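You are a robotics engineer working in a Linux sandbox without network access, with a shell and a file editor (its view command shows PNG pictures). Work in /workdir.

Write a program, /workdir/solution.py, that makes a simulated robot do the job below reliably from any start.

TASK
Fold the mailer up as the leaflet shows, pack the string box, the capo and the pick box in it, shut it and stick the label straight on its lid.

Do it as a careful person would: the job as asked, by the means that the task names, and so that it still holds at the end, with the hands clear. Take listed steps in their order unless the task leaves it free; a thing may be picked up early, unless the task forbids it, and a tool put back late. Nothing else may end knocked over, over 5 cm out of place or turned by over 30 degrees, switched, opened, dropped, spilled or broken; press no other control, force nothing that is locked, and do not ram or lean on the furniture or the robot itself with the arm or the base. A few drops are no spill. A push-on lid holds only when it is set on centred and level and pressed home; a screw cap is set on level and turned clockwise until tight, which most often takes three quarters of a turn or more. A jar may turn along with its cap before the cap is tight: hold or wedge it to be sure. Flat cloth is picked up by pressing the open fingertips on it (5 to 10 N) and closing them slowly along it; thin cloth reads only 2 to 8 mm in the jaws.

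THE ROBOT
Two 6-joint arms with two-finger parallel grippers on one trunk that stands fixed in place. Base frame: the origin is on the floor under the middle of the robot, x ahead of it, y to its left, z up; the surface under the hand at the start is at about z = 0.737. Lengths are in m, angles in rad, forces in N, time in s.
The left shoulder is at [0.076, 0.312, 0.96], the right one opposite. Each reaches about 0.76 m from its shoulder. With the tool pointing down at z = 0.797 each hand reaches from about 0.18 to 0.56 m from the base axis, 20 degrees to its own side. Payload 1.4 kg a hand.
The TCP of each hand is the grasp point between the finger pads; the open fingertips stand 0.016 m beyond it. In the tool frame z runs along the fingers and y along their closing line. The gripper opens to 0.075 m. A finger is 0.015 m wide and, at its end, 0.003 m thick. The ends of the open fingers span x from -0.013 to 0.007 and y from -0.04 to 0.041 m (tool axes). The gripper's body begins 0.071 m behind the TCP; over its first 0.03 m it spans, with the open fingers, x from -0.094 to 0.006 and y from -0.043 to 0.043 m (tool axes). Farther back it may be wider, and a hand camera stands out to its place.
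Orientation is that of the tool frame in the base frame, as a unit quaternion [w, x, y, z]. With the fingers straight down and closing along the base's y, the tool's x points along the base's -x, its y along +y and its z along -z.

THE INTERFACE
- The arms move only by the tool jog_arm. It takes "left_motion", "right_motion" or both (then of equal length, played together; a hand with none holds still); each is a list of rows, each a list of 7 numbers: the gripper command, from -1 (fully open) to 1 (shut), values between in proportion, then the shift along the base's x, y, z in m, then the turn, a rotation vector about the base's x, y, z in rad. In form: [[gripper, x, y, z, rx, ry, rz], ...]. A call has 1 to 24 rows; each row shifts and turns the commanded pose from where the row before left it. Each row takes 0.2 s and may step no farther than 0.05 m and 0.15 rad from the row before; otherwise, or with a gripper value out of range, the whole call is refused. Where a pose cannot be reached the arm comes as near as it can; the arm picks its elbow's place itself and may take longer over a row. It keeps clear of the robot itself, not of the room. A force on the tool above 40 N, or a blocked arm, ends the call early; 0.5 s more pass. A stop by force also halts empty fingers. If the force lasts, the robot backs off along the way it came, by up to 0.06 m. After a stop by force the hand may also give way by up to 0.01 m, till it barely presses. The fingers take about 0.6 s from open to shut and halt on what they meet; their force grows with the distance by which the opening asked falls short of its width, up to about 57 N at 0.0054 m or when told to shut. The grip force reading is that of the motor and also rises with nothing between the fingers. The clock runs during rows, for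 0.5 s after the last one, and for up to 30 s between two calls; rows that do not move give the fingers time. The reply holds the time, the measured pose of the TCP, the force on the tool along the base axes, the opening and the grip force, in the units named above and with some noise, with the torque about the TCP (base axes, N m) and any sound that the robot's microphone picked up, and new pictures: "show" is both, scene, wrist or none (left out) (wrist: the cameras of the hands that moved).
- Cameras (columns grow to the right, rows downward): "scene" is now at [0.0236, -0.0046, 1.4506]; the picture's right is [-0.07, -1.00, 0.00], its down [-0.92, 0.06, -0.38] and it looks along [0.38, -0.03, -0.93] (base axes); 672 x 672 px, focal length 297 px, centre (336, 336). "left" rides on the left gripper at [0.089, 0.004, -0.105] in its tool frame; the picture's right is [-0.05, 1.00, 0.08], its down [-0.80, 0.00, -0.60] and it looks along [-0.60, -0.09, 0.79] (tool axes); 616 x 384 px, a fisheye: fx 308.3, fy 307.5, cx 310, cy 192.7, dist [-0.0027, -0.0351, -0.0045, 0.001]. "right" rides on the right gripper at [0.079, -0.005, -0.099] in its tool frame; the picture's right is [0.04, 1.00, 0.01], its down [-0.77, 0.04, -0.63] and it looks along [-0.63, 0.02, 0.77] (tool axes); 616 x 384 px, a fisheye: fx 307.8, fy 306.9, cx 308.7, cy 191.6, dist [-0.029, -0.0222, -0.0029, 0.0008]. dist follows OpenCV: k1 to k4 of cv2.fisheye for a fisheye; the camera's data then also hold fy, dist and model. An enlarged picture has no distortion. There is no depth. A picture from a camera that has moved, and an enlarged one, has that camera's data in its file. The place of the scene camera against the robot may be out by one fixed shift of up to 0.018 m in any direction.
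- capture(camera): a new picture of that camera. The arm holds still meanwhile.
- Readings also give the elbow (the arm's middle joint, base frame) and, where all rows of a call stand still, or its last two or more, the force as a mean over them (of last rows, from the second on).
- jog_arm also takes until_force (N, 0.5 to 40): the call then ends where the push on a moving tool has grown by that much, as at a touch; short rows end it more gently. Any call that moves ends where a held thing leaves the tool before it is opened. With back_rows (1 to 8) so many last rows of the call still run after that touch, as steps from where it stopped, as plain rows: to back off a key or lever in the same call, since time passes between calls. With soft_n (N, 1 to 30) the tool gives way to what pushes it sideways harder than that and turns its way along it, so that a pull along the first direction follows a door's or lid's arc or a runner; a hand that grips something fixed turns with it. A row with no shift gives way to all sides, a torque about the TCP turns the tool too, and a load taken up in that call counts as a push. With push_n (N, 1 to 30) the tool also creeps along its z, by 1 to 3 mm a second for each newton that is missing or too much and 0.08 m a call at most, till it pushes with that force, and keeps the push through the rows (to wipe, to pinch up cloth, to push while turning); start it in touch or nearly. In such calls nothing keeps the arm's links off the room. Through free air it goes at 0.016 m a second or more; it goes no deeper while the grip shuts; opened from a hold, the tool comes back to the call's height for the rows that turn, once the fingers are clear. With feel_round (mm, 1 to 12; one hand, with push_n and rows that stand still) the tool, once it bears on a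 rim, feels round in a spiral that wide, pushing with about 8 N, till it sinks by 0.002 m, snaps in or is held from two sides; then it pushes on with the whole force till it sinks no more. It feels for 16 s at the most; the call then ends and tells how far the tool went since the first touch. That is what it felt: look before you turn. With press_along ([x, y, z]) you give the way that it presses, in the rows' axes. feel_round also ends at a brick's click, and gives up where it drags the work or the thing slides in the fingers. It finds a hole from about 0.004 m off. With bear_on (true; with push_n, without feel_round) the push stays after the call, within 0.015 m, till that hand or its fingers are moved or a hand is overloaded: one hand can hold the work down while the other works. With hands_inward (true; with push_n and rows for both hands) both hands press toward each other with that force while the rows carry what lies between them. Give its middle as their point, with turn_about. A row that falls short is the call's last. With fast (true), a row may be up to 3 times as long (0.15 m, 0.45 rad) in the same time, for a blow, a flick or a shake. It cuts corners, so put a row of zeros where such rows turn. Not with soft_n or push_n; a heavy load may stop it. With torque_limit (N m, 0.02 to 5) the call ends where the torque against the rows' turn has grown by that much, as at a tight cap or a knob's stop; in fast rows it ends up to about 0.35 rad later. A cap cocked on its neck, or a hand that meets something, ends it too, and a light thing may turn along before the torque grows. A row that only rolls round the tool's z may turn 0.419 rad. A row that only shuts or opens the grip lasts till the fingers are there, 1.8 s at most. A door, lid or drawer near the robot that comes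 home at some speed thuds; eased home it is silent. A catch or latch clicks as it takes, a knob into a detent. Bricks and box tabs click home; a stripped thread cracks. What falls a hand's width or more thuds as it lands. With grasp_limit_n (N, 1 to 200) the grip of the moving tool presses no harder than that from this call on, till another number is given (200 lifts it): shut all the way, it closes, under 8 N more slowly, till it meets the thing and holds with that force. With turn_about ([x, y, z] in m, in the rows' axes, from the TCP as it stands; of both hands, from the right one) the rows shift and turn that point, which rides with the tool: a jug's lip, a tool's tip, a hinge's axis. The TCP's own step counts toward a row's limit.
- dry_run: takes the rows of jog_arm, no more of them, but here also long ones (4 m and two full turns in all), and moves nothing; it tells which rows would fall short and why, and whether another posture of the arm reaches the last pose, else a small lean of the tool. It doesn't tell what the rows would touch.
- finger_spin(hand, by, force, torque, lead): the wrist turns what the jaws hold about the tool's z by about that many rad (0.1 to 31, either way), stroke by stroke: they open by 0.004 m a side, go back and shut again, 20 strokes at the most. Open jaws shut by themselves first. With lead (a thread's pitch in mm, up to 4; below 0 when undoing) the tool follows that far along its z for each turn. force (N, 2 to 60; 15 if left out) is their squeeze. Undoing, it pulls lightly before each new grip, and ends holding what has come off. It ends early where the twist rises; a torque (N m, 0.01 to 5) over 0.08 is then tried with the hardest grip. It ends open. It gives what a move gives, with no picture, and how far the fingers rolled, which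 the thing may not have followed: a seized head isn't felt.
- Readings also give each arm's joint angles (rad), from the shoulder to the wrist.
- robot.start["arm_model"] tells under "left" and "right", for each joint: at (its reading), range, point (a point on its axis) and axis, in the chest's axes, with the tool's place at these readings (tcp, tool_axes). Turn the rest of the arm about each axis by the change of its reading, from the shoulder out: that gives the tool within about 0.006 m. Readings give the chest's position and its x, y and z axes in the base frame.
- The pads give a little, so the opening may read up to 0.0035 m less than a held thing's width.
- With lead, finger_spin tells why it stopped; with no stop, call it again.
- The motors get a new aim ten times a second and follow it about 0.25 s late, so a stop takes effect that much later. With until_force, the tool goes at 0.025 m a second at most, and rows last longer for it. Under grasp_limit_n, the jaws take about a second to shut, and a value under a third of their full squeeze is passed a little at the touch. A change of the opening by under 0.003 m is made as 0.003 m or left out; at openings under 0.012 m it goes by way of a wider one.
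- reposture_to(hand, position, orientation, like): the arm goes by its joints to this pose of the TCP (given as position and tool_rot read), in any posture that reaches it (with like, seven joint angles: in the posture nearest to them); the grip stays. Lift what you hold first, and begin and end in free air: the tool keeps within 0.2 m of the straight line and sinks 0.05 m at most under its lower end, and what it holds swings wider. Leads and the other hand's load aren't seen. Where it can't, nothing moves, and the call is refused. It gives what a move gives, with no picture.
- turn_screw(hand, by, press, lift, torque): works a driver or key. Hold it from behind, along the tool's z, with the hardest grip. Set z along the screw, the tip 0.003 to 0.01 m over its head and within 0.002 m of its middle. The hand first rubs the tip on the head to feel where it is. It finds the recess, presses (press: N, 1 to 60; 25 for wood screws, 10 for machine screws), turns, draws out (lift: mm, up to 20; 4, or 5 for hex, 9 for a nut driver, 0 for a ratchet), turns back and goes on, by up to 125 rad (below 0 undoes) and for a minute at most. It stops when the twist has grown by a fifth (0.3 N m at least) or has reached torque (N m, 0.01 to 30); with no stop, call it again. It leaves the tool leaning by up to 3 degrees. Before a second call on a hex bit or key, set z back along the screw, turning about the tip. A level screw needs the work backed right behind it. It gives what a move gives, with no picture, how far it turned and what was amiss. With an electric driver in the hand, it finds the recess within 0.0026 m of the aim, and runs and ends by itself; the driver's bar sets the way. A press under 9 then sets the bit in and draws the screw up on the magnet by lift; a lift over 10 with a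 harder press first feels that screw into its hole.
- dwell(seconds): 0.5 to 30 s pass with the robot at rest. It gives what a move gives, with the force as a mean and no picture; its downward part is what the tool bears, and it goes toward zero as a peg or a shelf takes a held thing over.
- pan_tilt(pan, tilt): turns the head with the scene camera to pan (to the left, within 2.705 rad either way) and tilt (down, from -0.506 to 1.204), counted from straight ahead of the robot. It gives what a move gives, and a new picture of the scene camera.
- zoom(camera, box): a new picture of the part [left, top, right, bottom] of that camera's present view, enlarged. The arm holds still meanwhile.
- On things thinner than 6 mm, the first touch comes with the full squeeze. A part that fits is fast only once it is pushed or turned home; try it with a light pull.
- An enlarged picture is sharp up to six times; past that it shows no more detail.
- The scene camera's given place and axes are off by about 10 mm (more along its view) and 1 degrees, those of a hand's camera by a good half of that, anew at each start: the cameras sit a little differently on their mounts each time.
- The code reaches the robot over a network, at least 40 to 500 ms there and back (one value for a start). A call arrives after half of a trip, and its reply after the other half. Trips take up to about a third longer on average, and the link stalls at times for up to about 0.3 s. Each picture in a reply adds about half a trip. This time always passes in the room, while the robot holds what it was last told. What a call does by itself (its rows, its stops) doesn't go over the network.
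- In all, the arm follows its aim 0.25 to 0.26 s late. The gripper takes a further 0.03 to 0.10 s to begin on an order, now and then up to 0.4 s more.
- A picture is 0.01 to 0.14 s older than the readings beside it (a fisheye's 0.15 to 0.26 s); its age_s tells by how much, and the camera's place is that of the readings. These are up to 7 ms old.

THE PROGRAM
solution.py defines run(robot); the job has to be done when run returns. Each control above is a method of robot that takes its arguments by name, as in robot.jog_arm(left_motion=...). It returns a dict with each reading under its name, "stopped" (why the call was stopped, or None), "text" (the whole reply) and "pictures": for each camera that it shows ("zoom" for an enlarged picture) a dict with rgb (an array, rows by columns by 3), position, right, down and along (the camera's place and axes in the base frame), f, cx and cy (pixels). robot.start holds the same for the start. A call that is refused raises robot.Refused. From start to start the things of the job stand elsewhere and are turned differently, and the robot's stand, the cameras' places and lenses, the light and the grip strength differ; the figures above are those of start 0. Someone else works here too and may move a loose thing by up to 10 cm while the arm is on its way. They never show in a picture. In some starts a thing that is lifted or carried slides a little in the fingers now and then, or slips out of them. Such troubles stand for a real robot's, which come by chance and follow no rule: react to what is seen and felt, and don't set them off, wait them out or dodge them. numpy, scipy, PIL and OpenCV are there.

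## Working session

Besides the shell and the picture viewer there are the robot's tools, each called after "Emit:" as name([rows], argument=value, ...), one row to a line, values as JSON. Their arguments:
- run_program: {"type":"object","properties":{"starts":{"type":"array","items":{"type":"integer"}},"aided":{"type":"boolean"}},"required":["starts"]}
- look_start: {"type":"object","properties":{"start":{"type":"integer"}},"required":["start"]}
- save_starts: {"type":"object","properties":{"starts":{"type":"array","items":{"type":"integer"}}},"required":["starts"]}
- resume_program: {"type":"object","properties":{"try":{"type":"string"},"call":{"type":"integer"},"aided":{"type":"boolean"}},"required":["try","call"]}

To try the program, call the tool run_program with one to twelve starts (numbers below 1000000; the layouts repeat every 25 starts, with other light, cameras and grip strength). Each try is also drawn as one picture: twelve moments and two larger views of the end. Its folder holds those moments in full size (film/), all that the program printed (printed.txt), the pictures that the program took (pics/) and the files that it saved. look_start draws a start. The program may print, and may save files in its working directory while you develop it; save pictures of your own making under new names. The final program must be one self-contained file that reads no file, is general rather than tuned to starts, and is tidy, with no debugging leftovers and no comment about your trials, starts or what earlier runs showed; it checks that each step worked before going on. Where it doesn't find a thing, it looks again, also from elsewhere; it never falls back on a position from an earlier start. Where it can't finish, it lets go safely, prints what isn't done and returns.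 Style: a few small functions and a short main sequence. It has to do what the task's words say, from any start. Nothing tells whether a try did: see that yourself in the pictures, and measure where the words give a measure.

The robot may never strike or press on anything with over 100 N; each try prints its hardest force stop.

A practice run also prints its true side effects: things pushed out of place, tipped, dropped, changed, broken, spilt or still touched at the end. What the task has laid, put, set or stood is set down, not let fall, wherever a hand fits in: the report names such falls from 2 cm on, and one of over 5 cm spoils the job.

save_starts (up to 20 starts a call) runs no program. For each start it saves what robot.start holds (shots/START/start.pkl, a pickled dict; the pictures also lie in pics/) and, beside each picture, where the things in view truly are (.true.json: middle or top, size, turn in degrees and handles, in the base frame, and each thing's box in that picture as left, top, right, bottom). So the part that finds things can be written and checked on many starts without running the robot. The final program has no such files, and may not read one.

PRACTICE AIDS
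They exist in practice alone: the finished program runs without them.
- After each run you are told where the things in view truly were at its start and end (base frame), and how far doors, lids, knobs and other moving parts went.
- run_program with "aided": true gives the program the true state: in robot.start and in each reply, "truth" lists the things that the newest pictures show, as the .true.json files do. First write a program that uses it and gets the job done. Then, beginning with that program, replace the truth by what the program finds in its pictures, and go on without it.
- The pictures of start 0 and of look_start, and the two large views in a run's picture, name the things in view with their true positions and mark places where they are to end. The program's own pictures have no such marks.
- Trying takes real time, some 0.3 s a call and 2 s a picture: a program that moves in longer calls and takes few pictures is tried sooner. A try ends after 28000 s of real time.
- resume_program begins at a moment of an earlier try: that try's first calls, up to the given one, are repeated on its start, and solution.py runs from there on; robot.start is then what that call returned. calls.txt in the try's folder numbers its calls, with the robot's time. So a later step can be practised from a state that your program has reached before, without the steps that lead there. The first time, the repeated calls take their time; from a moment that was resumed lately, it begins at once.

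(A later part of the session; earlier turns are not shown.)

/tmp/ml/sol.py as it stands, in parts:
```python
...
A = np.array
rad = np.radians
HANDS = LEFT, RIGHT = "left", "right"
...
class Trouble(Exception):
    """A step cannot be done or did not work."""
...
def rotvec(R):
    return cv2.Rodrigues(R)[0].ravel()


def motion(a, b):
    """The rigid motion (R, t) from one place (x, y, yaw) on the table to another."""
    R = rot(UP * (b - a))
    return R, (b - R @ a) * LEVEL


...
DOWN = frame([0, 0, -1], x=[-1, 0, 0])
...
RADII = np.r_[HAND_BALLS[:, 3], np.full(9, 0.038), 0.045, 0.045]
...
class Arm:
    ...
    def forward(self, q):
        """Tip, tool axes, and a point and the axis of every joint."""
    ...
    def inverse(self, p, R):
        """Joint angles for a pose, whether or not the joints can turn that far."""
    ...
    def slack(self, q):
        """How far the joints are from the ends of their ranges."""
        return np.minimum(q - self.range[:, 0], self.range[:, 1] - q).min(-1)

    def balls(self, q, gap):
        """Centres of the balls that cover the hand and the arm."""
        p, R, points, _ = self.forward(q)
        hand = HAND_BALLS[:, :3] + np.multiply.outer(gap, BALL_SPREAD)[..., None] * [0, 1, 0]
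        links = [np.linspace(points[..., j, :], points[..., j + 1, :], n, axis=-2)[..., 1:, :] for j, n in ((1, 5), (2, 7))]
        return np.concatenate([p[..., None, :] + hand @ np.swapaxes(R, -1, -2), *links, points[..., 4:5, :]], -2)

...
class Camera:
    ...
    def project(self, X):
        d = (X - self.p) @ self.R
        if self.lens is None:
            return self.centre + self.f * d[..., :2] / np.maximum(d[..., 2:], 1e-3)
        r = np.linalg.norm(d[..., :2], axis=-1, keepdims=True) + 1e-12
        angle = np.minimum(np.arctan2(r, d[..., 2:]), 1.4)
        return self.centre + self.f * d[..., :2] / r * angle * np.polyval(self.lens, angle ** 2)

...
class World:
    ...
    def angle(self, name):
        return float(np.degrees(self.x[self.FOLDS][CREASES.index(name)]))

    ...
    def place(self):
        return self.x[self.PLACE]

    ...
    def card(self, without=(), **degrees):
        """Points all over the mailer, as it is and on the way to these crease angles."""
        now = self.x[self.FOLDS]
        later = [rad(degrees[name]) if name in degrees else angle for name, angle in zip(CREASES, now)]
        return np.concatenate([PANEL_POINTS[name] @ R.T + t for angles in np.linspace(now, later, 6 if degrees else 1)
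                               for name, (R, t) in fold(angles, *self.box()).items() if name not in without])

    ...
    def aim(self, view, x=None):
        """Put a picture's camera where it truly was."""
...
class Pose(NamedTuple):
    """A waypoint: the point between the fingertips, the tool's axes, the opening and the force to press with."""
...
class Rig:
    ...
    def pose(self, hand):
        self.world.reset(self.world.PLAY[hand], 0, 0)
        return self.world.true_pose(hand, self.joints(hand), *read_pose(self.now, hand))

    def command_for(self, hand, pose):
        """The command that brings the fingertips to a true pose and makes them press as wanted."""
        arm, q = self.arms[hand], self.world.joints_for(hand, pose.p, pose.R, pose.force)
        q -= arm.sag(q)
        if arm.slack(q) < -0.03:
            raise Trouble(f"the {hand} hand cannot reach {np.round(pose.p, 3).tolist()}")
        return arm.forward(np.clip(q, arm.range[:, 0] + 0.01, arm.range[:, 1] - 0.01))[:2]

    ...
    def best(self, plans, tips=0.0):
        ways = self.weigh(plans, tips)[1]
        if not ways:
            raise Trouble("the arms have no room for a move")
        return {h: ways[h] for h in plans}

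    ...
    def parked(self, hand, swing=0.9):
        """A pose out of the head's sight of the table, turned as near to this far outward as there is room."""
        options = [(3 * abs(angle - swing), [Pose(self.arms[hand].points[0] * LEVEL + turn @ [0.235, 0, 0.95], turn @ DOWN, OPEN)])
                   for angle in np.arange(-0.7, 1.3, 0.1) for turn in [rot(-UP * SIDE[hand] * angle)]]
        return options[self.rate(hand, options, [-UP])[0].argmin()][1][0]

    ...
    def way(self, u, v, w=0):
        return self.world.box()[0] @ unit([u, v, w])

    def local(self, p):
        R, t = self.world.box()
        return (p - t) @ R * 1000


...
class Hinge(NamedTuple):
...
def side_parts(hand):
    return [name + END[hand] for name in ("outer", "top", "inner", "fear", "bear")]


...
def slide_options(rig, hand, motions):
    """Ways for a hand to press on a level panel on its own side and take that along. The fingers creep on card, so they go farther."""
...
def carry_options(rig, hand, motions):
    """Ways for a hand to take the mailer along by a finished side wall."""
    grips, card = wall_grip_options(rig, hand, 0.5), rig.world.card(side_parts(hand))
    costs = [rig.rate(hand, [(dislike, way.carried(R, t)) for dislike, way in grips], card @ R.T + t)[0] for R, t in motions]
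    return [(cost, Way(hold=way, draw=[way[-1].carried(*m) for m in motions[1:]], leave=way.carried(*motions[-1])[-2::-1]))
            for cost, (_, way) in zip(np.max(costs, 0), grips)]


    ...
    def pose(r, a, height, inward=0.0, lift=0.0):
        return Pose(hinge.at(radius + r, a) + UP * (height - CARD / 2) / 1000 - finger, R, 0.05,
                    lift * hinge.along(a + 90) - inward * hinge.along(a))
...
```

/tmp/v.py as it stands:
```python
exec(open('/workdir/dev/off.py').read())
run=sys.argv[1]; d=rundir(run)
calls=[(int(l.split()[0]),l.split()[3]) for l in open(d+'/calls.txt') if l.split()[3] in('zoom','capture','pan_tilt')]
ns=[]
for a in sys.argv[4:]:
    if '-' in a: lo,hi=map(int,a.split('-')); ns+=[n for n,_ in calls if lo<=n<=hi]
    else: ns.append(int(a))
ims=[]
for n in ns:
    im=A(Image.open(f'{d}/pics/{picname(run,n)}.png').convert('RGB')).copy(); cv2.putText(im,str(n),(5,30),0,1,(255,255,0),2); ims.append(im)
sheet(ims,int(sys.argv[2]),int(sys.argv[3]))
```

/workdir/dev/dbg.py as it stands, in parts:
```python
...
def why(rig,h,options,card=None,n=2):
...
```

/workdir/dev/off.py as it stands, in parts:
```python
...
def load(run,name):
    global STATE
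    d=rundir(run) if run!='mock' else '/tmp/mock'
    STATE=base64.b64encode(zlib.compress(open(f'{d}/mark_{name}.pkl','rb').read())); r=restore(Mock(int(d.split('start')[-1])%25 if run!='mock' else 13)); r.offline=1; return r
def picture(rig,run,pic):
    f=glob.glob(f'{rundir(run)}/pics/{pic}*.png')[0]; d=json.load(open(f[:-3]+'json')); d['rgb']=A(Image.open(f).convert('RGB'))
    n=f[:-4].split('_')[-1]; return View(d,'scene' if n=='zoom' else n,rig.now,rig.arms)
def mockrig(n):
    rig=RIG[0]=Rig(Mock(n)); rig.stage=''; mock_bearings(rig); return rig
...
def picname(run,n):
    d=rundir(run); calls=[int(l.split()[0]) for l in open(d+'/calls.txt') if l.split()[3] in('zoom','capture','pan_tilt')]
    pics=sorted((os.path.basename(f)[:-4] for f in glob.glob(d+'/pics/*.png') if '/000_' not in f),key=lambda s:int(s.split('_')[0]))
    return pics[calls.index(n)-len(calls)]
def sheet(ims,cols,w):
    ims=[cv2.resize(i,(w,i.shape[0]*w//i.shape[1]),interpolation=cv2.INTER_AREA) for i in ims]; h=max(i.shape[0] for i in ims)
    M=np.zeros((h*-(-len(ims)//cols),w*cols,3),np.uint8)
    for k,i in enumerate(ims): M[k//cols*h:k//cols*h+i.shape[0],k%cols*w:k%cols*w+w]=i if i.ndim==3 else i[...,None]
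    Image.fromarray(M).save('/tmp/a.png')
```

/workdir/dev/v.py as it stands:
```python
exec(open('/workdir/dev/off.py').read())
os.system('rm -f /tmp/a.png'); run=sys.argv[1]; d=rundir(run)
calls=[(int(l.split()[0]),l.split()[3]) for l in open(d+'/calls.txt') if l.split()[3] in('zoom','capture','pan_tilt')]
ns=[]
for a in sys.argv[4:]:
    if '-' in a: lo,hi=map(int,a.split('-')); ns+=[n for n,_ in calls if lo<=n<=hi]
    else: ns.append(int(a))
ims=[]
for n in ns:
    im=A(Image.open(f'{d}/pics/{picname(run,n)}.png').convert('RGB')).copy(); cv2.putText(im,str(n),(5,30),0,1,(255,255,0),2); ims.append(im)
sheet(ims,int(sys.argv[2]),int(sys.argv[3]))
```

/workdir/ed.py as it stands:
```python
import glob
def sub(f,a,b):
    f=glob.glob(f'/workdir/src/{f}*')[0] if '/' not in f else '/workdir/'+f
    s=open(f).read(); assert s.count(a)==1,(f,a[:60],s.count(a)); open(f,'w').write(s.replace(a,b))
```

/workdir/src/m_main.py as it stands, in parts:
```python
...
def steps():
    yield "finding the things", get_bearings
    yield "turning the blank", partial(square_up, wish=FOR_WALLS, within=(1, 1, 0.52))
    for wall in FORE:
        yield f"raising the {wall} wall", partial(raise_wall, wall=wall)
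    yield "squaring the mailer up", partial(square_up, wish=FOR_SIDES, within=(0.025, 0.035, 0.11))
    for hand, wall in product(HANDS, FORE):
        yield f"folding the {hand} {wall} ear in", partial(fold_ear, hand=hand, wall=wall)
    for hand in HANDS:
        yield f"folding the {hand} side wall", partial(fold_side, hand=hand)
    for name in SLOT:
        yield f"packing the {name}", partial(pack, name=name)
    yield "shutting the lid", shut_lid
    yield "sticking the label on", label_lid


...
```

```bash
cd /workdir && cat > /tmp/t3.py <<'EOF'
exec(open('/workdir/dev/off.py').read())
print=builtins.print
rig=load('109_start7',72); del rig.offline; w=rig.world
print(rig.arms[LEFT].range.T*100)
goal=A([.45,.06,rad(-82)]); motions=[motion(w.place(),p) for p in np.linspace(w.place(),goal,5)]
ways=rig.best({h:(list(slide_options(rig,h,motions)),w.card()) for h in HANDS})
for h in HANDS:
    a=rig.arms[h]
    for P in (ways[h].leave[-1],rig.parked(h)):
        q=a.inverse(P.p,P.R); print(h,P.p*1000,q*100,a.slack(q),(a.forward(q)[0]-P.p)*1000)
for k,b in rig.obstacles.items(): print(k,b.middle*1000,b.half*1000)
EOF
python3 /tmp/t3.py; sed -n '83,92p' runs/109_start7/calls.txt | tr '\n' ';'; for i in $(seq 0 24); do echo $i $(grep -c MOVE /tmp/ml/$i.txt) $(grep END /tmp/ml/$i.txt | cut -c1-70 | sed 's/t=.*//') $(awk '/ - /{s=$0} /  (plan|best) /{ if ($3>50) print "[" s, $2, $3 "]"}' /tmp/ml/$i.txt | sed 's/[0-9]* - //; s/folding the //; s/ t=[0-9]*//' | head -4); done
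```

```text
[[-258.3 -153.6    3.5 -153.6    3.5 -205.9]
 [ 301.9  205.9  305.4  153.6  310.7  205.9]]
  best 4 l[-119  -10   21] t0@-180 c@-152 | r[131 -17  21] t0@-180 c@-92
left [442.6 189.7 755.7] [ 34.9  81.7 153.   79.5 157.1 -69.9] 0.7408026624783193 [-0.  -0.1  0. ]
left [206.1 484.  950. ] [-90.    2.1 186.1 126.  157.1   0. ] 0.2754549282355938 [ 0. -0.  0.]
right [483.8 -57.2 755.7] [ 48.1 129.5  59.6 125.1 157.1  48.1] 0.28484725413154943 [-0.  0. -0.]
right [ 276.4 -391.6  950. ] [-40.    2.1 186.1 126.  157.1  -0. ] 0.2754344657761918 [ 0.  0. -0.]
robot [  0.  -0. 868.] [185. 500.  35.]
room [  472.4 -1004.5   809.3] [1000.  500.  230.]
label [ 484.  -246.3  809.3] [45.3 31.1  0. ]
feeder [ 522.  -246.9  772.3] [60. 61. 37.]
string box [407.7 362.  748.9] [39.6 19.2 10. ]
pick box [567.6 348.5 748.9] [25.9 17.7 10. ]
capo [488.  369.5 749.9] [32.4 18.4 11. ]
tray [489.7 371.1 739.9] [139.   80.4   5. ]
leaflet [1245.    80.4  734.9] [500. 360. 300.]
83 136.5 s jog_arm;84 138.5 s jog_arm;85 139.9 s jog_arm;86 142.4 s jog_arm;87 143.4 s jog_arm;88 146.0 s jog_arm;89 147.0 s jog_arm;90 150.4 s jog_arm;91 151.4 s jog_arm;92 156.4 s jog_arm;0 7 469 END ok [squaring the mailer up 0 best 55]
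1 10 493 END ok [squaring the mailer up 0 best 84]
2 7 462 END ok
3 7 469 END ok [squaring the mailer up 0 best 56] [lid's left wing 0 best 112]
4 9 493 END ok
5 10 500 END ok [squaring the mailer up 0 best 65]
6 6 464 END ok
7 4 437 END ok
8 7 463 END ok [squaring the mailer up 0 best 89]
9 4 438 END ok [packing the pick box 0 plan 111]
10 5 446 END ok
11 4 440 END ok
12 5 444 END ok [squaring the mailer up 0 best 51]
13 4 437 END ok
14 8 473 END ok [lid's right wing 0 best 110]
15 3 430 END ok
16 4 435 END ok
17 16 557 END ok [right back ear in 0 best 105] [left side wall 0 best 236] [lid's right wing 0 best 468]
18 3 433 END ok
19 8 472 END ok [lid's right wing 0 best 760] [lid's right wing 0 best 328] [lid's left wing 0 best 105]
20 7 466 END ok [squaring the mailer up 0 best 65]
21 6 457 END ok
22 0
23 0
24 13 509 END ok
```

```bash
cd /workdir && python3 - <<'EOF'
from ed import sub
sub('c_','''        bend = np.arccos(np.clip((np.abs(span) ** 2 - abs(upper) ** 2 - abs(fore) ** 2) / (2 * abs(upper * fore)), -1, 1))
        bend = np.where(bend > 0.15, bend - np.angle(fore / upper), 0)
''','''        cosine = (np.abs(span) ** 2 - abs(upper) ** 2 - abs(fore) ** 2) / (2 * abs(upper * fore))
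        bend = self.straight + np.arccos(np.clip(cosine, -1, 1)) - 3 * np.clip(cosine - 1, 0, 0.3)
''')
sub('c_','''        self.points[4, 0] -= 0.026      # to the middle of that joint's motor
''','''        self.points[4, 0] -= 0.026      # to the middle of that joint's motor
        self.straight = -np.diff(np.arctan2(*np.diff(self.points[1:4, ::2].T)))[0]      # the elbow of the stretched arm
        self.range[2, 0] = self.straight + 0.2
''')
sub('e_','''        if arm.slack(q) < -0.03:
            raise Trouble(f"the {hand} hand cannot reach {np.round(pose.p, 3).tolist()}")
        return arm.forward(np.clip(q, arm.range[:, 0] + 0.01, arm.range[:, 1] - 0.01))[:2]
''','''        beyond = q - np.clip(q, arm.range[:, 0] + 0.01, arm.range[:, 1] - 0.01)
        if (np.abs(beyond) > [0.04, 0.04, 0.5, 0.06, 0.06, 0.15]).any():
            raise Trouble(f"the {hand} hand cannot reach {np.round(pose.p, 3).tolist()}")
        return arm.forward(q - beyond + [0, beyond[2] / 2, 0, beyond[2] / 2, 0, 0])[:2]
''')
sub('e_','''            line = q0 + np.outer(np.interp(range(1, 27), (4, 23), (0, 1)), q1 - q0)
''','''            line = np.clip(q0 + np.outer(np.interp(range(1, 27), (4, 23), (0, 1)), q1 - q0), *(arm.range + [0.06, -0.06]).T)
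''')
EOF
cat > /tmp/t3.py <<'EOF'
exec(open('/workdir/dev/off.py').read())
print=builtins.print
rig=mockrig(7); a=rig.arms[RIGHT]; print(a.straight,a.axes.sum(1))
for x in np.arange(.46,.53,.01):
    P=Pose(A([x,-.057,.7557]),DOWN); q=a.inverse(P.p,P.R)
    try: p,R=rig.command_for(RIGHT,P); e=(p-P.p)*1000,rotvec(R@P.R.T)*57.3
    except Trouble: e='no'
    print(x.round(2),q*100,a.slack(q).round(2),e)
EOF
python3 /tmp/t3.py; awk '$1>=602 && $1<=640' runs/109_start5/trace.txt | cut -c1-170
```

```text
0.2402889449689853 [1. 1. 1. 1. 1. 1.]
0.46 [ 50.3 113.5  91.3 109.3 157.1  50.3] 0.44 (array([-0.4,  2.5,  3. ]), array([ 0.8, -0.4,  0. ]))
0.47 [ 49.3 119.2  80.2 114.8 157.1  49.3] 0.36 (array([-0.4,  2.5,  3.1]), array([ 0.8, -0.4,  0. ]))
0.48 [ 48.4 126.2  66.2 121.8 157.1  48.4] 0.22 (array([-0.4,  2.4,  3.2]), array([ 0.8, -0.5,  0. ]))
0.49 [ 47.6 137.2  44.1 132.9 157.1  47.6] 0.0 (array([-0.5,  2.3,  3.4]), array([ 0.8, -0.5,  0. ]))
0.5 [ 46.7 154.3   9.3 150.5 157.1  46.7] -0.35 (array([-6.5, -0.7,  4.5]), array([ 0.8, -0.5,  0. ]))
0.51 [ 45.9 164.8 -11.8 161.2 157.1  45.9] -0.56 no
0.52 [ 45.1 175.5 -33.4 172.1 157.1  45.1] -0.77 no
0.53 [ 44.3 186.4 -55.4 183.2 157.1  44.3] -0.99 no
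602    done F32/10 (0.448 0.004 -83) err [-5  5 -1] innerR=-1 topR=64
606   look (0.445 0.000 -83) err [0 0 0] 
606 - folding the right side wall 2 t=1109
606   here 607 -> goal (0.47 0.08 -106) dislike 8
606   MOVE to (0.470 0.080 -106) crowd [0. 0. 0. 0. 0.]
606   best 11 l[-95 -50  73] t26@-90 c@-90
617    done F23/2 (0.470 0.080 -106) err [-55 120 -17] front=91 innerL=92 topL=88
621    see scene 0.04 n 472 [0. 0. 0.] err [ 21  44 -27]
624   look (0.525 -0.040 -89) err [0 0 0] 
624   here 750 -> goal (0.47 0.08 -106) dislike 8
624   MOVE to (0.467 0.060 -98) crowd [0. 0. 0. 0. 0.]
624   best 13 l[-95 -50  73] t26@-90 c@-90
636    done F15/2 (0.467 0.060 -98) err [-116  122   -9] 
640    see scene 0.02 n 427 [0. 0. 0.] err [-40  46 -27]
```

```bash
cd /workdir && sed -n '606,618p' runs/109_start5/calls.txt | tr '\n' ';'; python3 dev/v.py 109_start5 3 400 606-630 && cp /tmp/a.png /tmp/a1.png; ls runs/109_start5/film; sed -n '539,543p' runs/109_start1/calls.txt | tr '\n' ';'; ls runs/109_start1/film | tr '\n' ' '
```

```text
606 1109.5 s zoom;607 1119.5 s jog_arm;608 1119.6 s zoom;609 1121.2 s jog_arm;610 1121.9 s jog_arm;611 1122.7 s jog_arm;612 1123.5 s jog_arm;613 1124.2 s jog_arm;614 1125.8 s jog_arm;615 1126.6 s jog_arm;616 1130.5 s jog_arm;617 1131.2 s jog_arm;618 1132.0 s jog_arm;00_0s.png
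01_35s.png
02_86s.png
03_132s.png
04_188s.png
05_265s.png
06_408s.png
07_560s.png
08_727s.png
09_853s.png
10_1054s.png
11_1215s.png
539 1047.5 s jog_arm;540 1049.4 s jog_arm;541 1052.3 s jog_arm;542 1054.6 s jog_arm;543 1055.4 s jog_arm;00_0s.png 01_40s.png 02_80s.png 03_115s.png 04_169s.png 05_237s.png 06_372s.png 07_512s.png 08_666s.png 09_782s.png 10_942s.png 11_1088s.png 
```

View /tmp/a.png

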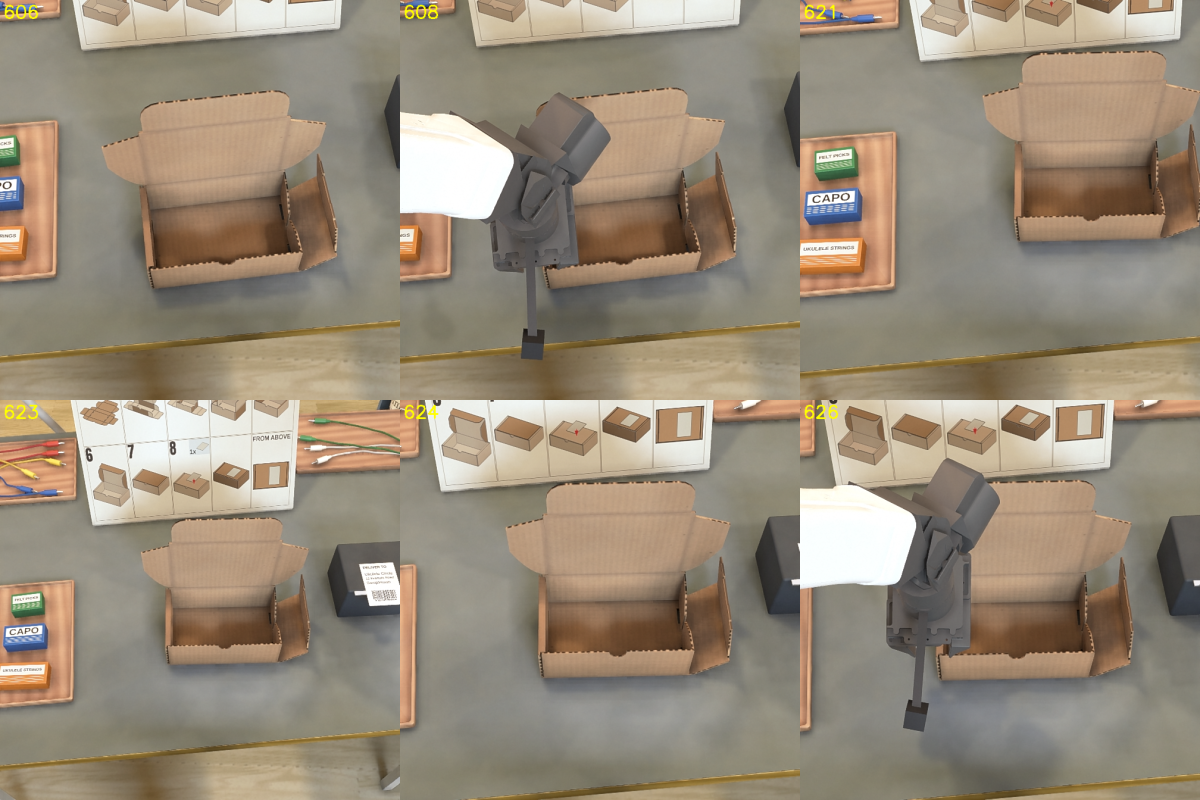

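```bash
cd /workdir && cat > /tmp/t4.py <<'EOF'
exec(open('/workdir/dev/off.py').read())
print=builtins.print
rig=load('109_start5',606); w=rig.world
for a in rig.arms.values(): a.straight=.2403; a.range[2,0]=.44
goal=A([.47,.08,rad(-106)]); motions=[motion(w.place(),p) for p in np.linspace(w.place(),goal,5)]
o=carry_options(rig,LEFT,motions); c,way=min(o,key=lambda x:x[0]); print(c,w.angle('lid'),w.angle('tuck'))
why(rig,LEFT,[(0,way.hold)],w.card(side_parts(LEFT)))
v=w.aim(picture(rig,'109_start5',picname('109_start5',608))); a=rig.arms[LEFT]; P=way[0]; q=a.inverse(P.p,P.R); print(q*100); B=a.balls(q,A(P.gap)); im=v.rgb.copy()
for k,(b,r) in enumerate(zip(B,RADII)):
    if k>=18: cv2.circle(im,tuple(v.project(b).round().astype(int).tolist()),int(r*v.f[0]/((b-v.p)@v.R[:,2])),(255,0,0) if k>=37 else (0,255,0),1)
print([rig.local(b).round() for b in B[-3:]], 'tuck top',rig.local(w.card()[w.card()[:,2].argmax()]))
print((a.points-a.p)*1000)
sheet([im[:560,:560]],1,800)
EOF
python3 /tmp/t4.py
```

```text
10.697223204484892 8.06995668925934 -2.7120767173108513
   why l 0 cost 0.7 d0.0 slack 1035@0/2 table 29@3/3 card 12@1/13 | [-95 -24  19] t26@-90 c@-90
[ 65.7  40.5 201.9  38.5 188.5  72.9]
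[array([-136., -134.,  350.]), array([-112., -110.,  326.]), array([-52., -49., 277.])] tuck top [ 57.   43.6 222.9]
[[  -2.     0.  -806.2]
 [  18.     0.  -765.3]
 [  18.1   -0.  -501.3]
 [ -42.     0.  -256.4]
 [-107.5    0.  -182.3]
 [ -42.     0.1 -147.1]]
```

View /tmp/a.png

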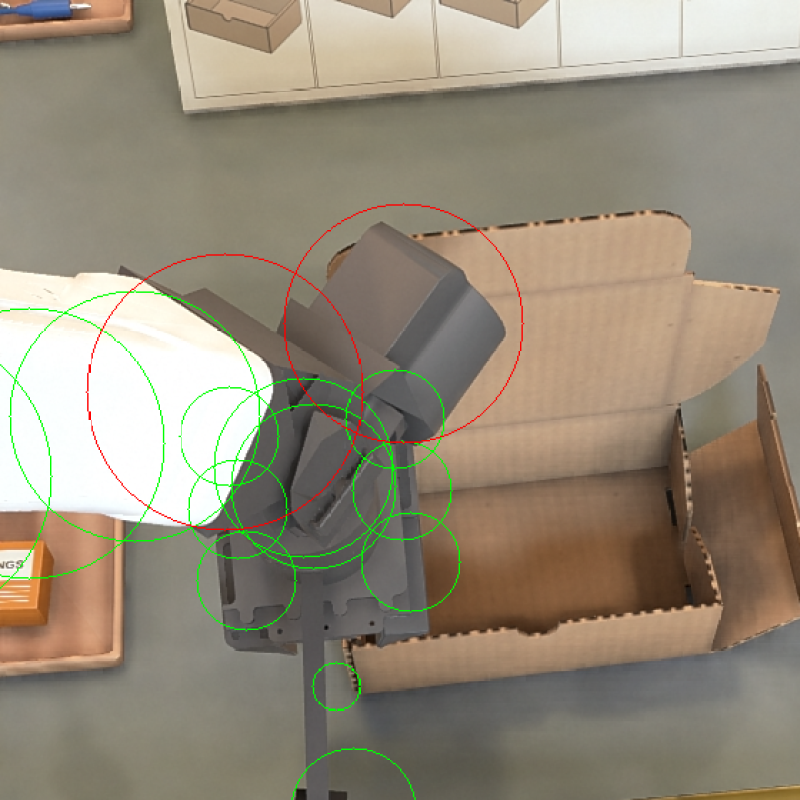

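```bash
cd /workdir && cat mk.py; ls runs/109_start12 | grep mark | tr '\n' ' '
```

```text
#!/usr/bin/env python3
# mk.py EXP [RUN MARK]: build solution.py from src + dev/dbg.py + dev/EXP.py (+ embedded state)
import sys,glob,os,zlib,base64
from m import rundir
s=''.join(open(f).read().rstrip()+'\n\n\n' for f in sorted(glob.glob('src/*.py')))
if sys.argv[1]=='final': s=s.rstrip()+'\n'
else:
    s+=open('dev/dbg.py').read()+'\n'
    if len(sys.argv)>2:
        d=rundir(sys.argv[2]) if sys.argv[2]!='mock' else '/tmp/mock'; b=open(f'{d}/mark_{sys.argv[3]}.pkl','rb').read()
        s+='STATE=%r\n'%base64.b64encode(zlib.compress(b)); print('resume',os.path.basename(d),'call',sys.argv[3])
    else: s+='STATE=None\n'
    s+=open(f'dev/{sys.argv[1]}.py').read()
open('solution.py','w').write(s); compile(s,'s','exec')
mark_0.pkl mark_132.pkl mark_169.pkl mark_222.pkl mark_238.pkl mark_253.pkl mark_254.pkl mark_270.pkl mark_286.pkl mark_301.pkl mark_316.pkl mark_344.pkl mark_370.pkl mark_419.pkl mark_77.pkl mark_78.pkl 
```

```bash
cd /workdir; ls; wc src/*.py dev/dbg.py; cat mk.py
```

```text
allmock
data
dev
ed.py
evall
m.py
mk.py
mo
mont.py
old
pics
runs
shots
solution.py
src
start0
tr
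    74    326   2170 src/a_geo.py
    84    637   4450 src/b_model.py
   156   1193   8383 src/c_arm.py
   360   2633  20250 src/d_world.py
   278   1828  15135 src/e_rig.py
   183   1407  10637 src/f_find.py
   272   1794  13124 src/g_hold.py
   173   1253   9577 src/h_walls.py
   137    994   8193 src/i_sides.py
    84    507   4215 src/j_pack.py
   132    823   6640 src/k_lid.py
    85    435   4006 src/l_label.py
    37    174   1548 src/m_main.py
   229   1011  14132 dev/dbg.py
  2284  15015 122460 total
#!/usr/bin/env python3
# mk.py EXP [RUN MARK]: build solution.py from src + dev/dbg.py + dev/EXP.py (+ embedded state)
import sys,glob,os,zlib,base64
from m import rundir
s=''.join(open(f).read().rstrip()+'\n\n\n' for f in sorted(glob.glob('src/*.py')))
if sys.argv[1]=='final': s=s.rstrip()+'\n'
else:
    s+=open('dev/dbg.py').read()+'\n'
    if len(sys.argv)>2:
        d=rundir(sys.argv[2]) if sys.argv[2]!='mock' else '/tmp/mock'; b=open(f'{d}/mark_{sys.argv[3]}.pkl','rb').read()
        s+='STATE=%r\n'%base64.b64encode(zlib.compress(b)); print('resume',os.path.basename(d),'call',sys.argv[3])
    else: s+='STATE=None\n'
    s+=open(f'dev/{sys.argv[1]}.py').read()
open('solution.py','w').write(s); compile(s,'s','exec')
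```

```bash
cd /workdir; cat dev/dbg.py
```

```text
# ---- development helpers
import pickle,base64,zlib,time,builtins,traceback,io
np.set_printoptions(suppress=True,precision=1,linewidth=170)
RIG=[None]
def MOCK(rig=None): return type((rig or RIG[0]).robot).__name__=='Mock'
def print(*a,**k):
    r=RIG[0]; a=(getattr(r,'n',0),)+a
    if r is None or MOCK(r): builtins.print(*a,**k)
    else:
        with open('trace.txt','a') as f: builtins.print(*a,file=f,**k)
def wrap(owner,name):
    def deco(f):
        old=getattr(owner,name) if owner else globals()[name]
        def new(*a,**k): return f(old,*a,**k)
        if owner: setattr(owner,name,new)
        else: globals()[name]=new
    return deco
TRUTH={}
@wrap(Rig,'call')
def _(old,self,control,**k):
    RIG[0]=self; self.now.pop('truth',None); r=old(self,control,**k); self.n=getattr(self,'n',0)+1
    if 1:
        t=r.get('truth') or []; TRUTH.update({x['name']:dict(x,n=self.n) for x in (t['things'] if isinstance(t,dict) else t)})
    if control in('jog_arm','dwell'):
        extra=[l for l in r['text'].split('\n') if l and not l.startswith(('t:','left_','right_','chest','head','truth','left joints','right joints','pictures','stops so far'))]
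        if r['stopped'] or extra: print('  !',(r['stopped'] or '')[:90],[e[:100] for e in extra if 'stopped' not in e[:12].lower()])
    return r
class PK(pickle.Pickler):
    def persistent_id(s,o):
        if isinstance(o,(Pose,Block)): return (type(o).__name__,tuple(o))
        if isinstance(o,(Arm,World)): return (type(o).__name__,{k:v for k,v in vars(o).items() if k!='prior'})
        if isinstance(o,View): return ('View',{k:v for k,v in dict(vars(o),rgb=o.rgb.shape,hands=None,marks=None).items() if k not in('cues','clues')})
class UP_(pickle.Unpickler):
    def persistent_load(s,i):
        c=globals()[i[0]]
        if isinstance(i[1],tuple): return c(*i[1])
        o=c.__new__(c); vars(o).update(i[1])
        if c is View: o.rgb=np.zeros(o.rgb,np.uint8)
        return o
def mark(rig,name=None):
    if MOCK(rig) and name is None: return
    d={k:v for k,v in vars(rig).items() if k!='robot'}; d['now']={k:v for k,v in rig.now.items() if k not in('pictures','truth')}; d['TRUTH']=TRUTH
    with open(f'mark_{name or rig.n}.pkl','wb') as f: PK(f).dump(d)
def restore(robot):
    d=UP_(io.BytesIO(zlib.decompress(base64.b64decode(STATE)))).load(); TRUTH.update(d.pop('TRUTH'))
    if type(robot).__name__=="Mock": robot.resume(d)
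    rig=RIG[0]=Rig.__new__(Rig); rig.robot=robot; vars(rig).update(d); rig.now.update(robot.start); rig.world.arms=rig.arms; rig.world.locked={k:rig.world.angle(k)+(k in('front','back') and isinstance(rig.world.locked,list)) for k in rig.world.locked}
    if MOCK(rig) and 'rundir' not in globals(): mock_vision(rig)
    return rig
SHORT={'front wall':'front','back wall':'back','lid':'lid','tuck flap':'tuck'}
for s_,k_ in(('right','R'),('left','L')):
    for a_,b_ in(('front ear','fear'),('back ear','bear'),('outer wall','outer'),('wall top','top'),('inner wall','inner'),('lid wing','wing')): SHORT[s_+' '+a_]=b_+k_
def angles(): return {SHORT[n[7:]]:t['now'] for n,t in TRUTH.items() if n.startswith('mailer') and 'now' in t and t.get('n',0)>=RIG[0].n-1}
LAST={}
def box_error(rig):
    m=TRUTH.get('mailer')
    if not m: return ''
    e=rig.world.place()-[*m['centre'][:2],rad(m['yaw'])]; e=A([e[0]*1000,e[1]*1000,(np.degrees(e[2])+180)%360-180])
    return 'err %s'%e.round().astype(int)+(' TILT %s'%m['tilt'] if m['tilt']>1 else '')
def tell(rig,tag='',est=True):
    a=angles(); ch={k:v for k,v in sorted(a.items()) if abs(v-LAST.get(k,0))>1.5 or est and abs(v-rig.world.angle(k))>6}; LAST.update(ch); p=rig.world.place()
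    print(' ',tag,'(%.3f %.3f %.0f)'%(p[0],p[1],np.degrees(p[2])),box_error(rig),' '.join(f'{k}={v:.0f}'+(f'~{rig.world.angle(k):.0f}' if est and abs(v-rig.world.angle(k))>2 else '') for k,v in ch.items()))
def overlay(rig,view,name):
    im=view.rgb.copy(); uv,good=view.marks
    for q,g in zip(uv,good): cv2.circle(im,(int(round(q[0])),int(round(q[1]))),1,(0,255,0) if g else (255,0,0),-1)
    cv2.imwrite(f'ov_{rig.n:03d}_{name}.jpg',im[...,::-1])
def peek(rig,u=0,v=20,w=30,half=.2,tag='peek'):
    if not MOCK(rig): rig.close_view(rig.at(u,v,w),half); tell(rig,tag,False)
def show(rig,h,tag=''):
    R=rig.world.box()[0]
    print(tag,h[0],'at',rig.local(rig.pose(h)[0]).round().astype(int),'e',((rig.goal[h].p-rig.pose(h)[0])@R*1000).round().astype(int),'F',(A(rig.now[h+'_wrist_force'])@R).round().astype(int),'trim',(rig.trim[h]@R*1000).round().astype(int),'gap %.1f'%(rig.gap(h)*1000))
def describe(rig,P):
    R=rig.world.box()[0].T@P.R; b=-R[:,2]
    return f"{rig.local(P.p).round().astype(int)} t{np.degrees(np.arccos(min(b[2],1))):.0f}@{np.degrees(np.arctan2(b[1],b[0])):.0f} c@{np.degrees(np.arctan2(R[1,0],R[0,0])):.0f}"
def why(rig,h,options,card=None,n=2):
    card=rig.world.card() if card is None else card
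    cost,balls=rig.rate(h,options,card,False); arm=rig.arms[h]
    sl=[arm.slack(arm.inverse(A([p.p for p in o[1]]),A([p.R for p in o[1]]))).min() for o in options]
    for i in np.lexsort((-A(sl),cost))[:n]:
        way=options[i][1]; q=arm.inverse(A([p.p for p in way]),A([p.R for p in way])); S=np.minimum(q-arm.range[:,0],arm.range[:,1]-q); c=balls[i,:,0]
        def at(M): k=np.unravel_index(M.argmin(),M.shape); return '%.0f@%d/%d'%(M.min()*1000,*k)
        s='table '+at((c[...,2]-RADII-rig.at(0,0)[2])+(np.arange(len(RADII))<2))
        for name,b in rig.obstacles.items():
            D=b.distance(c)-RADII
            if D.min()<.02: s+=f' {name} '+at(D)
        print('   why',h[0],i,'cost %.1f d%.1f'%(cost[i],options[i][0]),'slack',at(S),s,'card',at(cKDTree(card).query(c)[0]-RADII+(np.arange(len(RADII))<2)),'|',describe(rig,way[len(way)//2]))
COST=[0]
@wrap(Rig,'weigh')
def _(old,self,plans,tips=0.0,least=np.inf):
    r=old(self,plans,tips,least)
    if least==np.inf: COST[:]=r[0],plans
    return r
def explain(rig,plans,ways):
    for h,(o,c) in plans.items(): why(rig,h,[x for x in o if x[1] is ways[h]] if ways else o,c)
@wrap(Rig,'best')
def _(old,self,plans,tips=0.0):
    try: w=old(self,plans,tips)
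    except Trouble: print('  no plan','travel' if tips else ''); explain(self,plans,None); raise
    if not tips or COST[0]>25: print('  best %.0f'%COST[0],'travel' if tips else ' | '.join(h[0]+describe(self,w[h][0]) for h in w))
    if COST[0]>25: explain(self,plans,w)
    return w
@wrap(None,'make_room')
def _(old,rig,plans,wish):
    t=time.process_time(); last=[]
    def plan():
        p=plans(); last.append((rig.world.place().copy(),p)); return p
    try: w=old(rig,plan,wish)
    except Trouble: print('  no room'); explain(rig,plans(),None); raise
    plans=[p for pl,p in last if np.allclose(pl,rig.world.place())][-1]; now={h:([(0,w[h])],plans[h][1]) for h in plans}
    c=rig.weigh(now)[0]
    print('  plan %.0f %.0fs'%(c,time.process_time()-t),' | '.join(h[0]+describe(rig,w[h][0]) for h in plans))
    if c>15: explain(rig,now,None)
    return w
@wrap(None,'move_mailer')
def _(old,rig,goal):
    print('  MOVE to (%.3f %.3f %.0f)'%(*goal[:2],np.degrees(goal[2])),'crowd',crowding(rig,np.linspace(rig.world.place(),goal,5))); old(rig,goal)
@wrap(World,'see')
def _(old,self,view,*a,**k):
    rig=RIG[0]
    if rig is not None and MOCK(rig) and not hasattr(rig,'offline'): return True
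    p=self.place(); x0=self.x.copy(),self.P.copy(); r=old(self,view,*a,**k); d=self.place()-p
    if rig is not None and not MOCK(rig) and not LOOKING and rig.stage!='finding the things': record(rig,view.name,x0,None)
    if rig is None or MOCK(rig): return r
    overlay(rig,view,view.name[0])
    if not r or view.share<.7 or np.linalg.norm(d[:2])>.0025 or abs(d[2])>.02: print('   see',view.name,'%.2f'%view.share,'n',len(view.marks[0]),(d*[1000,1000,57.3]).round(1),box_error(rig))
    return r
@wrap(None,'look')
def _(old,rig,*a):
    if MOCK(rig) and not hasattr(rig,'offline'): return
    x0=rig.world.x.copy(),rig.world.P.copy(); LOOKING.append(rig.n+1)
    try: old(rig,*a)
    finally:
        n=LOOKING.pop(); tell(rig,'look')
        if not MOCK(rig): record(rig,'zoom',x0,[{k:list(v) for k,v in c.items()} for c in a],n)
LOOKING=[]; CHEAT=False
def record(rig,name,x0,searches,n=None):
    with open('data.pkl','ab') as f: pickle.dump(dict(n=n or rig.n,name=name,x=x0[0],P=x0[1],searches=searches,stage=rig.stage,now={k:v for k,v in rig.now.items() if k not in('pictures','truth','text')},angles=angles(),box=TRUTH.get('mailer'),after=rig.world.x.copy(),locked=dict(rig.world.locked)),f)
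FMAX={h:0 for h in HANDS}
@wrap(Rig,'move')
def _(old,self,ways,*a,**k):
    old(self,ways,*a,**k)
    for h in HANDS: FMAX[h]=max(FMAX[h],np.linalg.norm(self.now[h+'_wrist_force']))
    if k.get('wait',0)>=10 and not MOCK(self) and TRUTH: tell(self,' peak',False)
@wrap(None,'let_go')
def _(old,rig):
    if not MOCK(rig) and TRUTH: tell(rig,' done F%.0f/%.0f'%tuple(FMAX.values()),False)
    FMAX.update({h:0 for h in HANDS}); old(rig)
@wrap(None,'persist')
def _(old,rig,what,step,*a):
    def st(n):
        mark(rig); print('-',what,n,'t=%.0f'%rig.now['t']); step(n)
    return old(rig,what,st,*a)
@wrap(None,'locate')
def _(old,rig,name,near):
    if MOCK(rig) and not hasattr(rig,'offline'): rig.park(); return rig.obstacles[name]
    b=old(rig,name,near); t=TRUTH.get(name)
    if t:
        e=(b.middle-t['centre'])*1000; dy=(np.degrees(np.arctan2(b.axes[1,0],b.axes[0,0]))-t['yaw']-90*(name=='label')+90)%180-90
        if np.linalg.norm(e)>4 or abs(dy)>2.5 or t['tilt']>2: print('  locate',name,'err',e,'%.1f'%dy,'tilt',t['tilt'])
    return b
_pose,_gap,_heard=Rig.pose,Rig.gap,Rig.heard
Rig.pose=lambda s,h: (s.goal[h].p.copy(),s.goal[h].R) if MOCK(s) else _pose(s,h)
Rig.gap=lambda s,h: max(s.goal[h].gap,.04 if s.stage.startswith('pack') else .0022) if MOCK(s) else _gap(s,h)
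Rig.heard=lambda s,n: 1 if MOCK(s) else _heard(s,n)
def true_block(t,turn=0): return Block(A(t['centre']),rot(UP*rad((t['yaw']+turn+90)%180-90)),A(t['size'])[[1,0,2] if turn else [0,1,2]]/2)
def mock_vision(rig):
    global find_item,find_label
    seen=[]; find_label=lambda view,*a: (seen.append(1) if view.name!="scene" else None) or (rig.obstacles["label"] if seen else None)
    find_item=lambda name,*a: rig.obstacles[name]; World.search=lambda *a: 0
def mock_bearings(rig):
    T={t['name']:t for t in rig.robot.start['truth']}; m=T['mailer']; w=rig.world; rig.turn_head(0,1.15)
    w.x[w.BOX]=[*m['centre'][:2],m['centre'][2]-.0014,0,0,rad(m['yaw'])]; w.reset(slice(None),w.x,0); middle=rig.at(0,0)
    for n in ITEMS: rig.obstacles[n]=true_block(T[n])
    note_label(rig,true_block(T['label'],90))
    rig.obstacles['tray']=true_block(T['spares tray']) if 'spares tray' in T else Block(rig.obstacles['capo'].middle*LEVEL+middle*UP,frame(UP,x=rig.obstacles['pick box'].middle-rig.obstacles['string box'].middle),A([.143,.085,.005]))
    view=rig.head; yaws=np.arcsin(rig.obstacles['label'].axes[1,0])+rad(np.arange(-6,7,1.5))
    rig.table=find_border(view,-brownness(view.rgb),.8,middle-[.17,0,0],(.11,.01),yaws)
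    rig.obstacles["leaflet"]=find_border(view,whiteness(view.rgb),.36,rig.table.middle,(.04,.08),yaws)
    mock_vision(rig)
    rig.park()
def drive(robot,last=None,first=None):
    rig=RIG[0]=restore(robot) if STATE else Rig(robot); todo=list(steps()); names=[n for n,_ in todo]
    todo=todo[names.index(first or getattr(rig,'stage',names[0])):]; t0=time.time(); ok='ok'
    try:
        for name,step in todo:
            rig.stage=name; rig.n=getattr(rig,'n',0); mark(rig)
            (mock_bearings if MOCK(rig) and step is get_bearings else step)(rig)
            if step is get_bearings: tell(rig,'bearings'); print('  table',(rig.table.middle-rig.table.axes[:,0]*.5)*1000,'leaflet',(rig.obstacles['leaflet'].middle-rig.obstacles['leaflet'].axes[:,0]*.5)*1000)
            if MOCK(rig): mark(rig,name.replace(' ','_'))
            if last and last in name: break
    except Exception as e:
        ok='FAILED '+name+': '+repr(e); print('ERROR',ok,[(f.name,f.lineno) for f in traceback.extract_tb(e.__traceback__) if f.name not in('new','_','st')][1:])
    if not MOCK(rig): mark(rig)
    print('END',ok,'t=%.0f real %.0f cpu %.0f'%(rig.now['t'],time.time()-t0,time.process_time()))
    return rig
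@wrap(None,'prise')
def _(old,rig,hand,way):
    old(rig,hand,way)
    if not MOCK(rig): tell(rig,' prised',False)
@wrap(None,'pinch')
def _(old,rig,hand,*a):
    try: old(rig,hand,*a)
    except Trouble:
        show(rig,hand); rig.view(hand); tell(rig,' nopinch',False); raise
@wrap(None,'press_label')
def _(old,rig):
    def rep():
        if MOCK(rig): return
        v=rig.close_view(rig.at(0,0),.16); b=find_label(v,rig.at(0,0,LID_TOP)-UP*LABEL_HEIGHT,.13); t=TRUTH.get('label'); m=TRUTH.get('mailer')
        print('  label seen',b and (rig.local(b.middle),np.degrees(np.arcsin(b.axes[:,0]@rig.way(1,0))).round(1)),'true',t and ((A(t['centre'])-m['centre'])@rot(UP*rad(m['yaw']))*1000,round(t['yaw']-m['yaw'],1)))
    rep(); old(rig); rep()
def lidstate(rig,tag=''):
    a=angles(); print('   ',tag,' '.join(f'{k}={a[k]:.0f}' for k in('front','back','lid','tuck','wingL','wingR') if k in a),box_error(rig))
def watching(*names):
    def _w(self,hand,drift):
        a=angles(); show(self,hand,' '.join(f'{k}={a[k]:.0f}' for k in names if k in a))
    Rig.watch=_w
@wrap(None,'better_place')
def _(old,rig,plan,wish,least):
    c=COST[0]; g=old(rig,plan,wish,least)
    if g is not None: print('  here %.0f'%c,'-> goal (%.2f %.2f %.0f)'%(*g[:2],np.degrees(g[2])),'dislike %.0f'%place_dislikes(rig,wish)[np.abs(PLACES-g).sum(1).argmin()])
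    return g
@wrap(Rig,'call')
def _(old,self,control,**k):
    r=old(self,control,**k)
    if not MOCK(self):
        fs=[f.name+':%d'%f.lineno for f in traceback.extract_stack() if f.name not in('new','_','st','call','move','push','<lambda>')]
        with open('log.pkl','ab') as f: pickle.dump(dict(n=self.n,control=control,by=fs[-2:],now={k:v for k,v in r.items() if k!='pictures'},goal={h:tuple(g) for h,g in self.goal.items()},trim=dict(self.trim),pose={h:self.world.true_pose(h,self.joints(h),*read_pose(r,h)) for h in HANDS},x=self.world.x.copy()),f)
    return r
```

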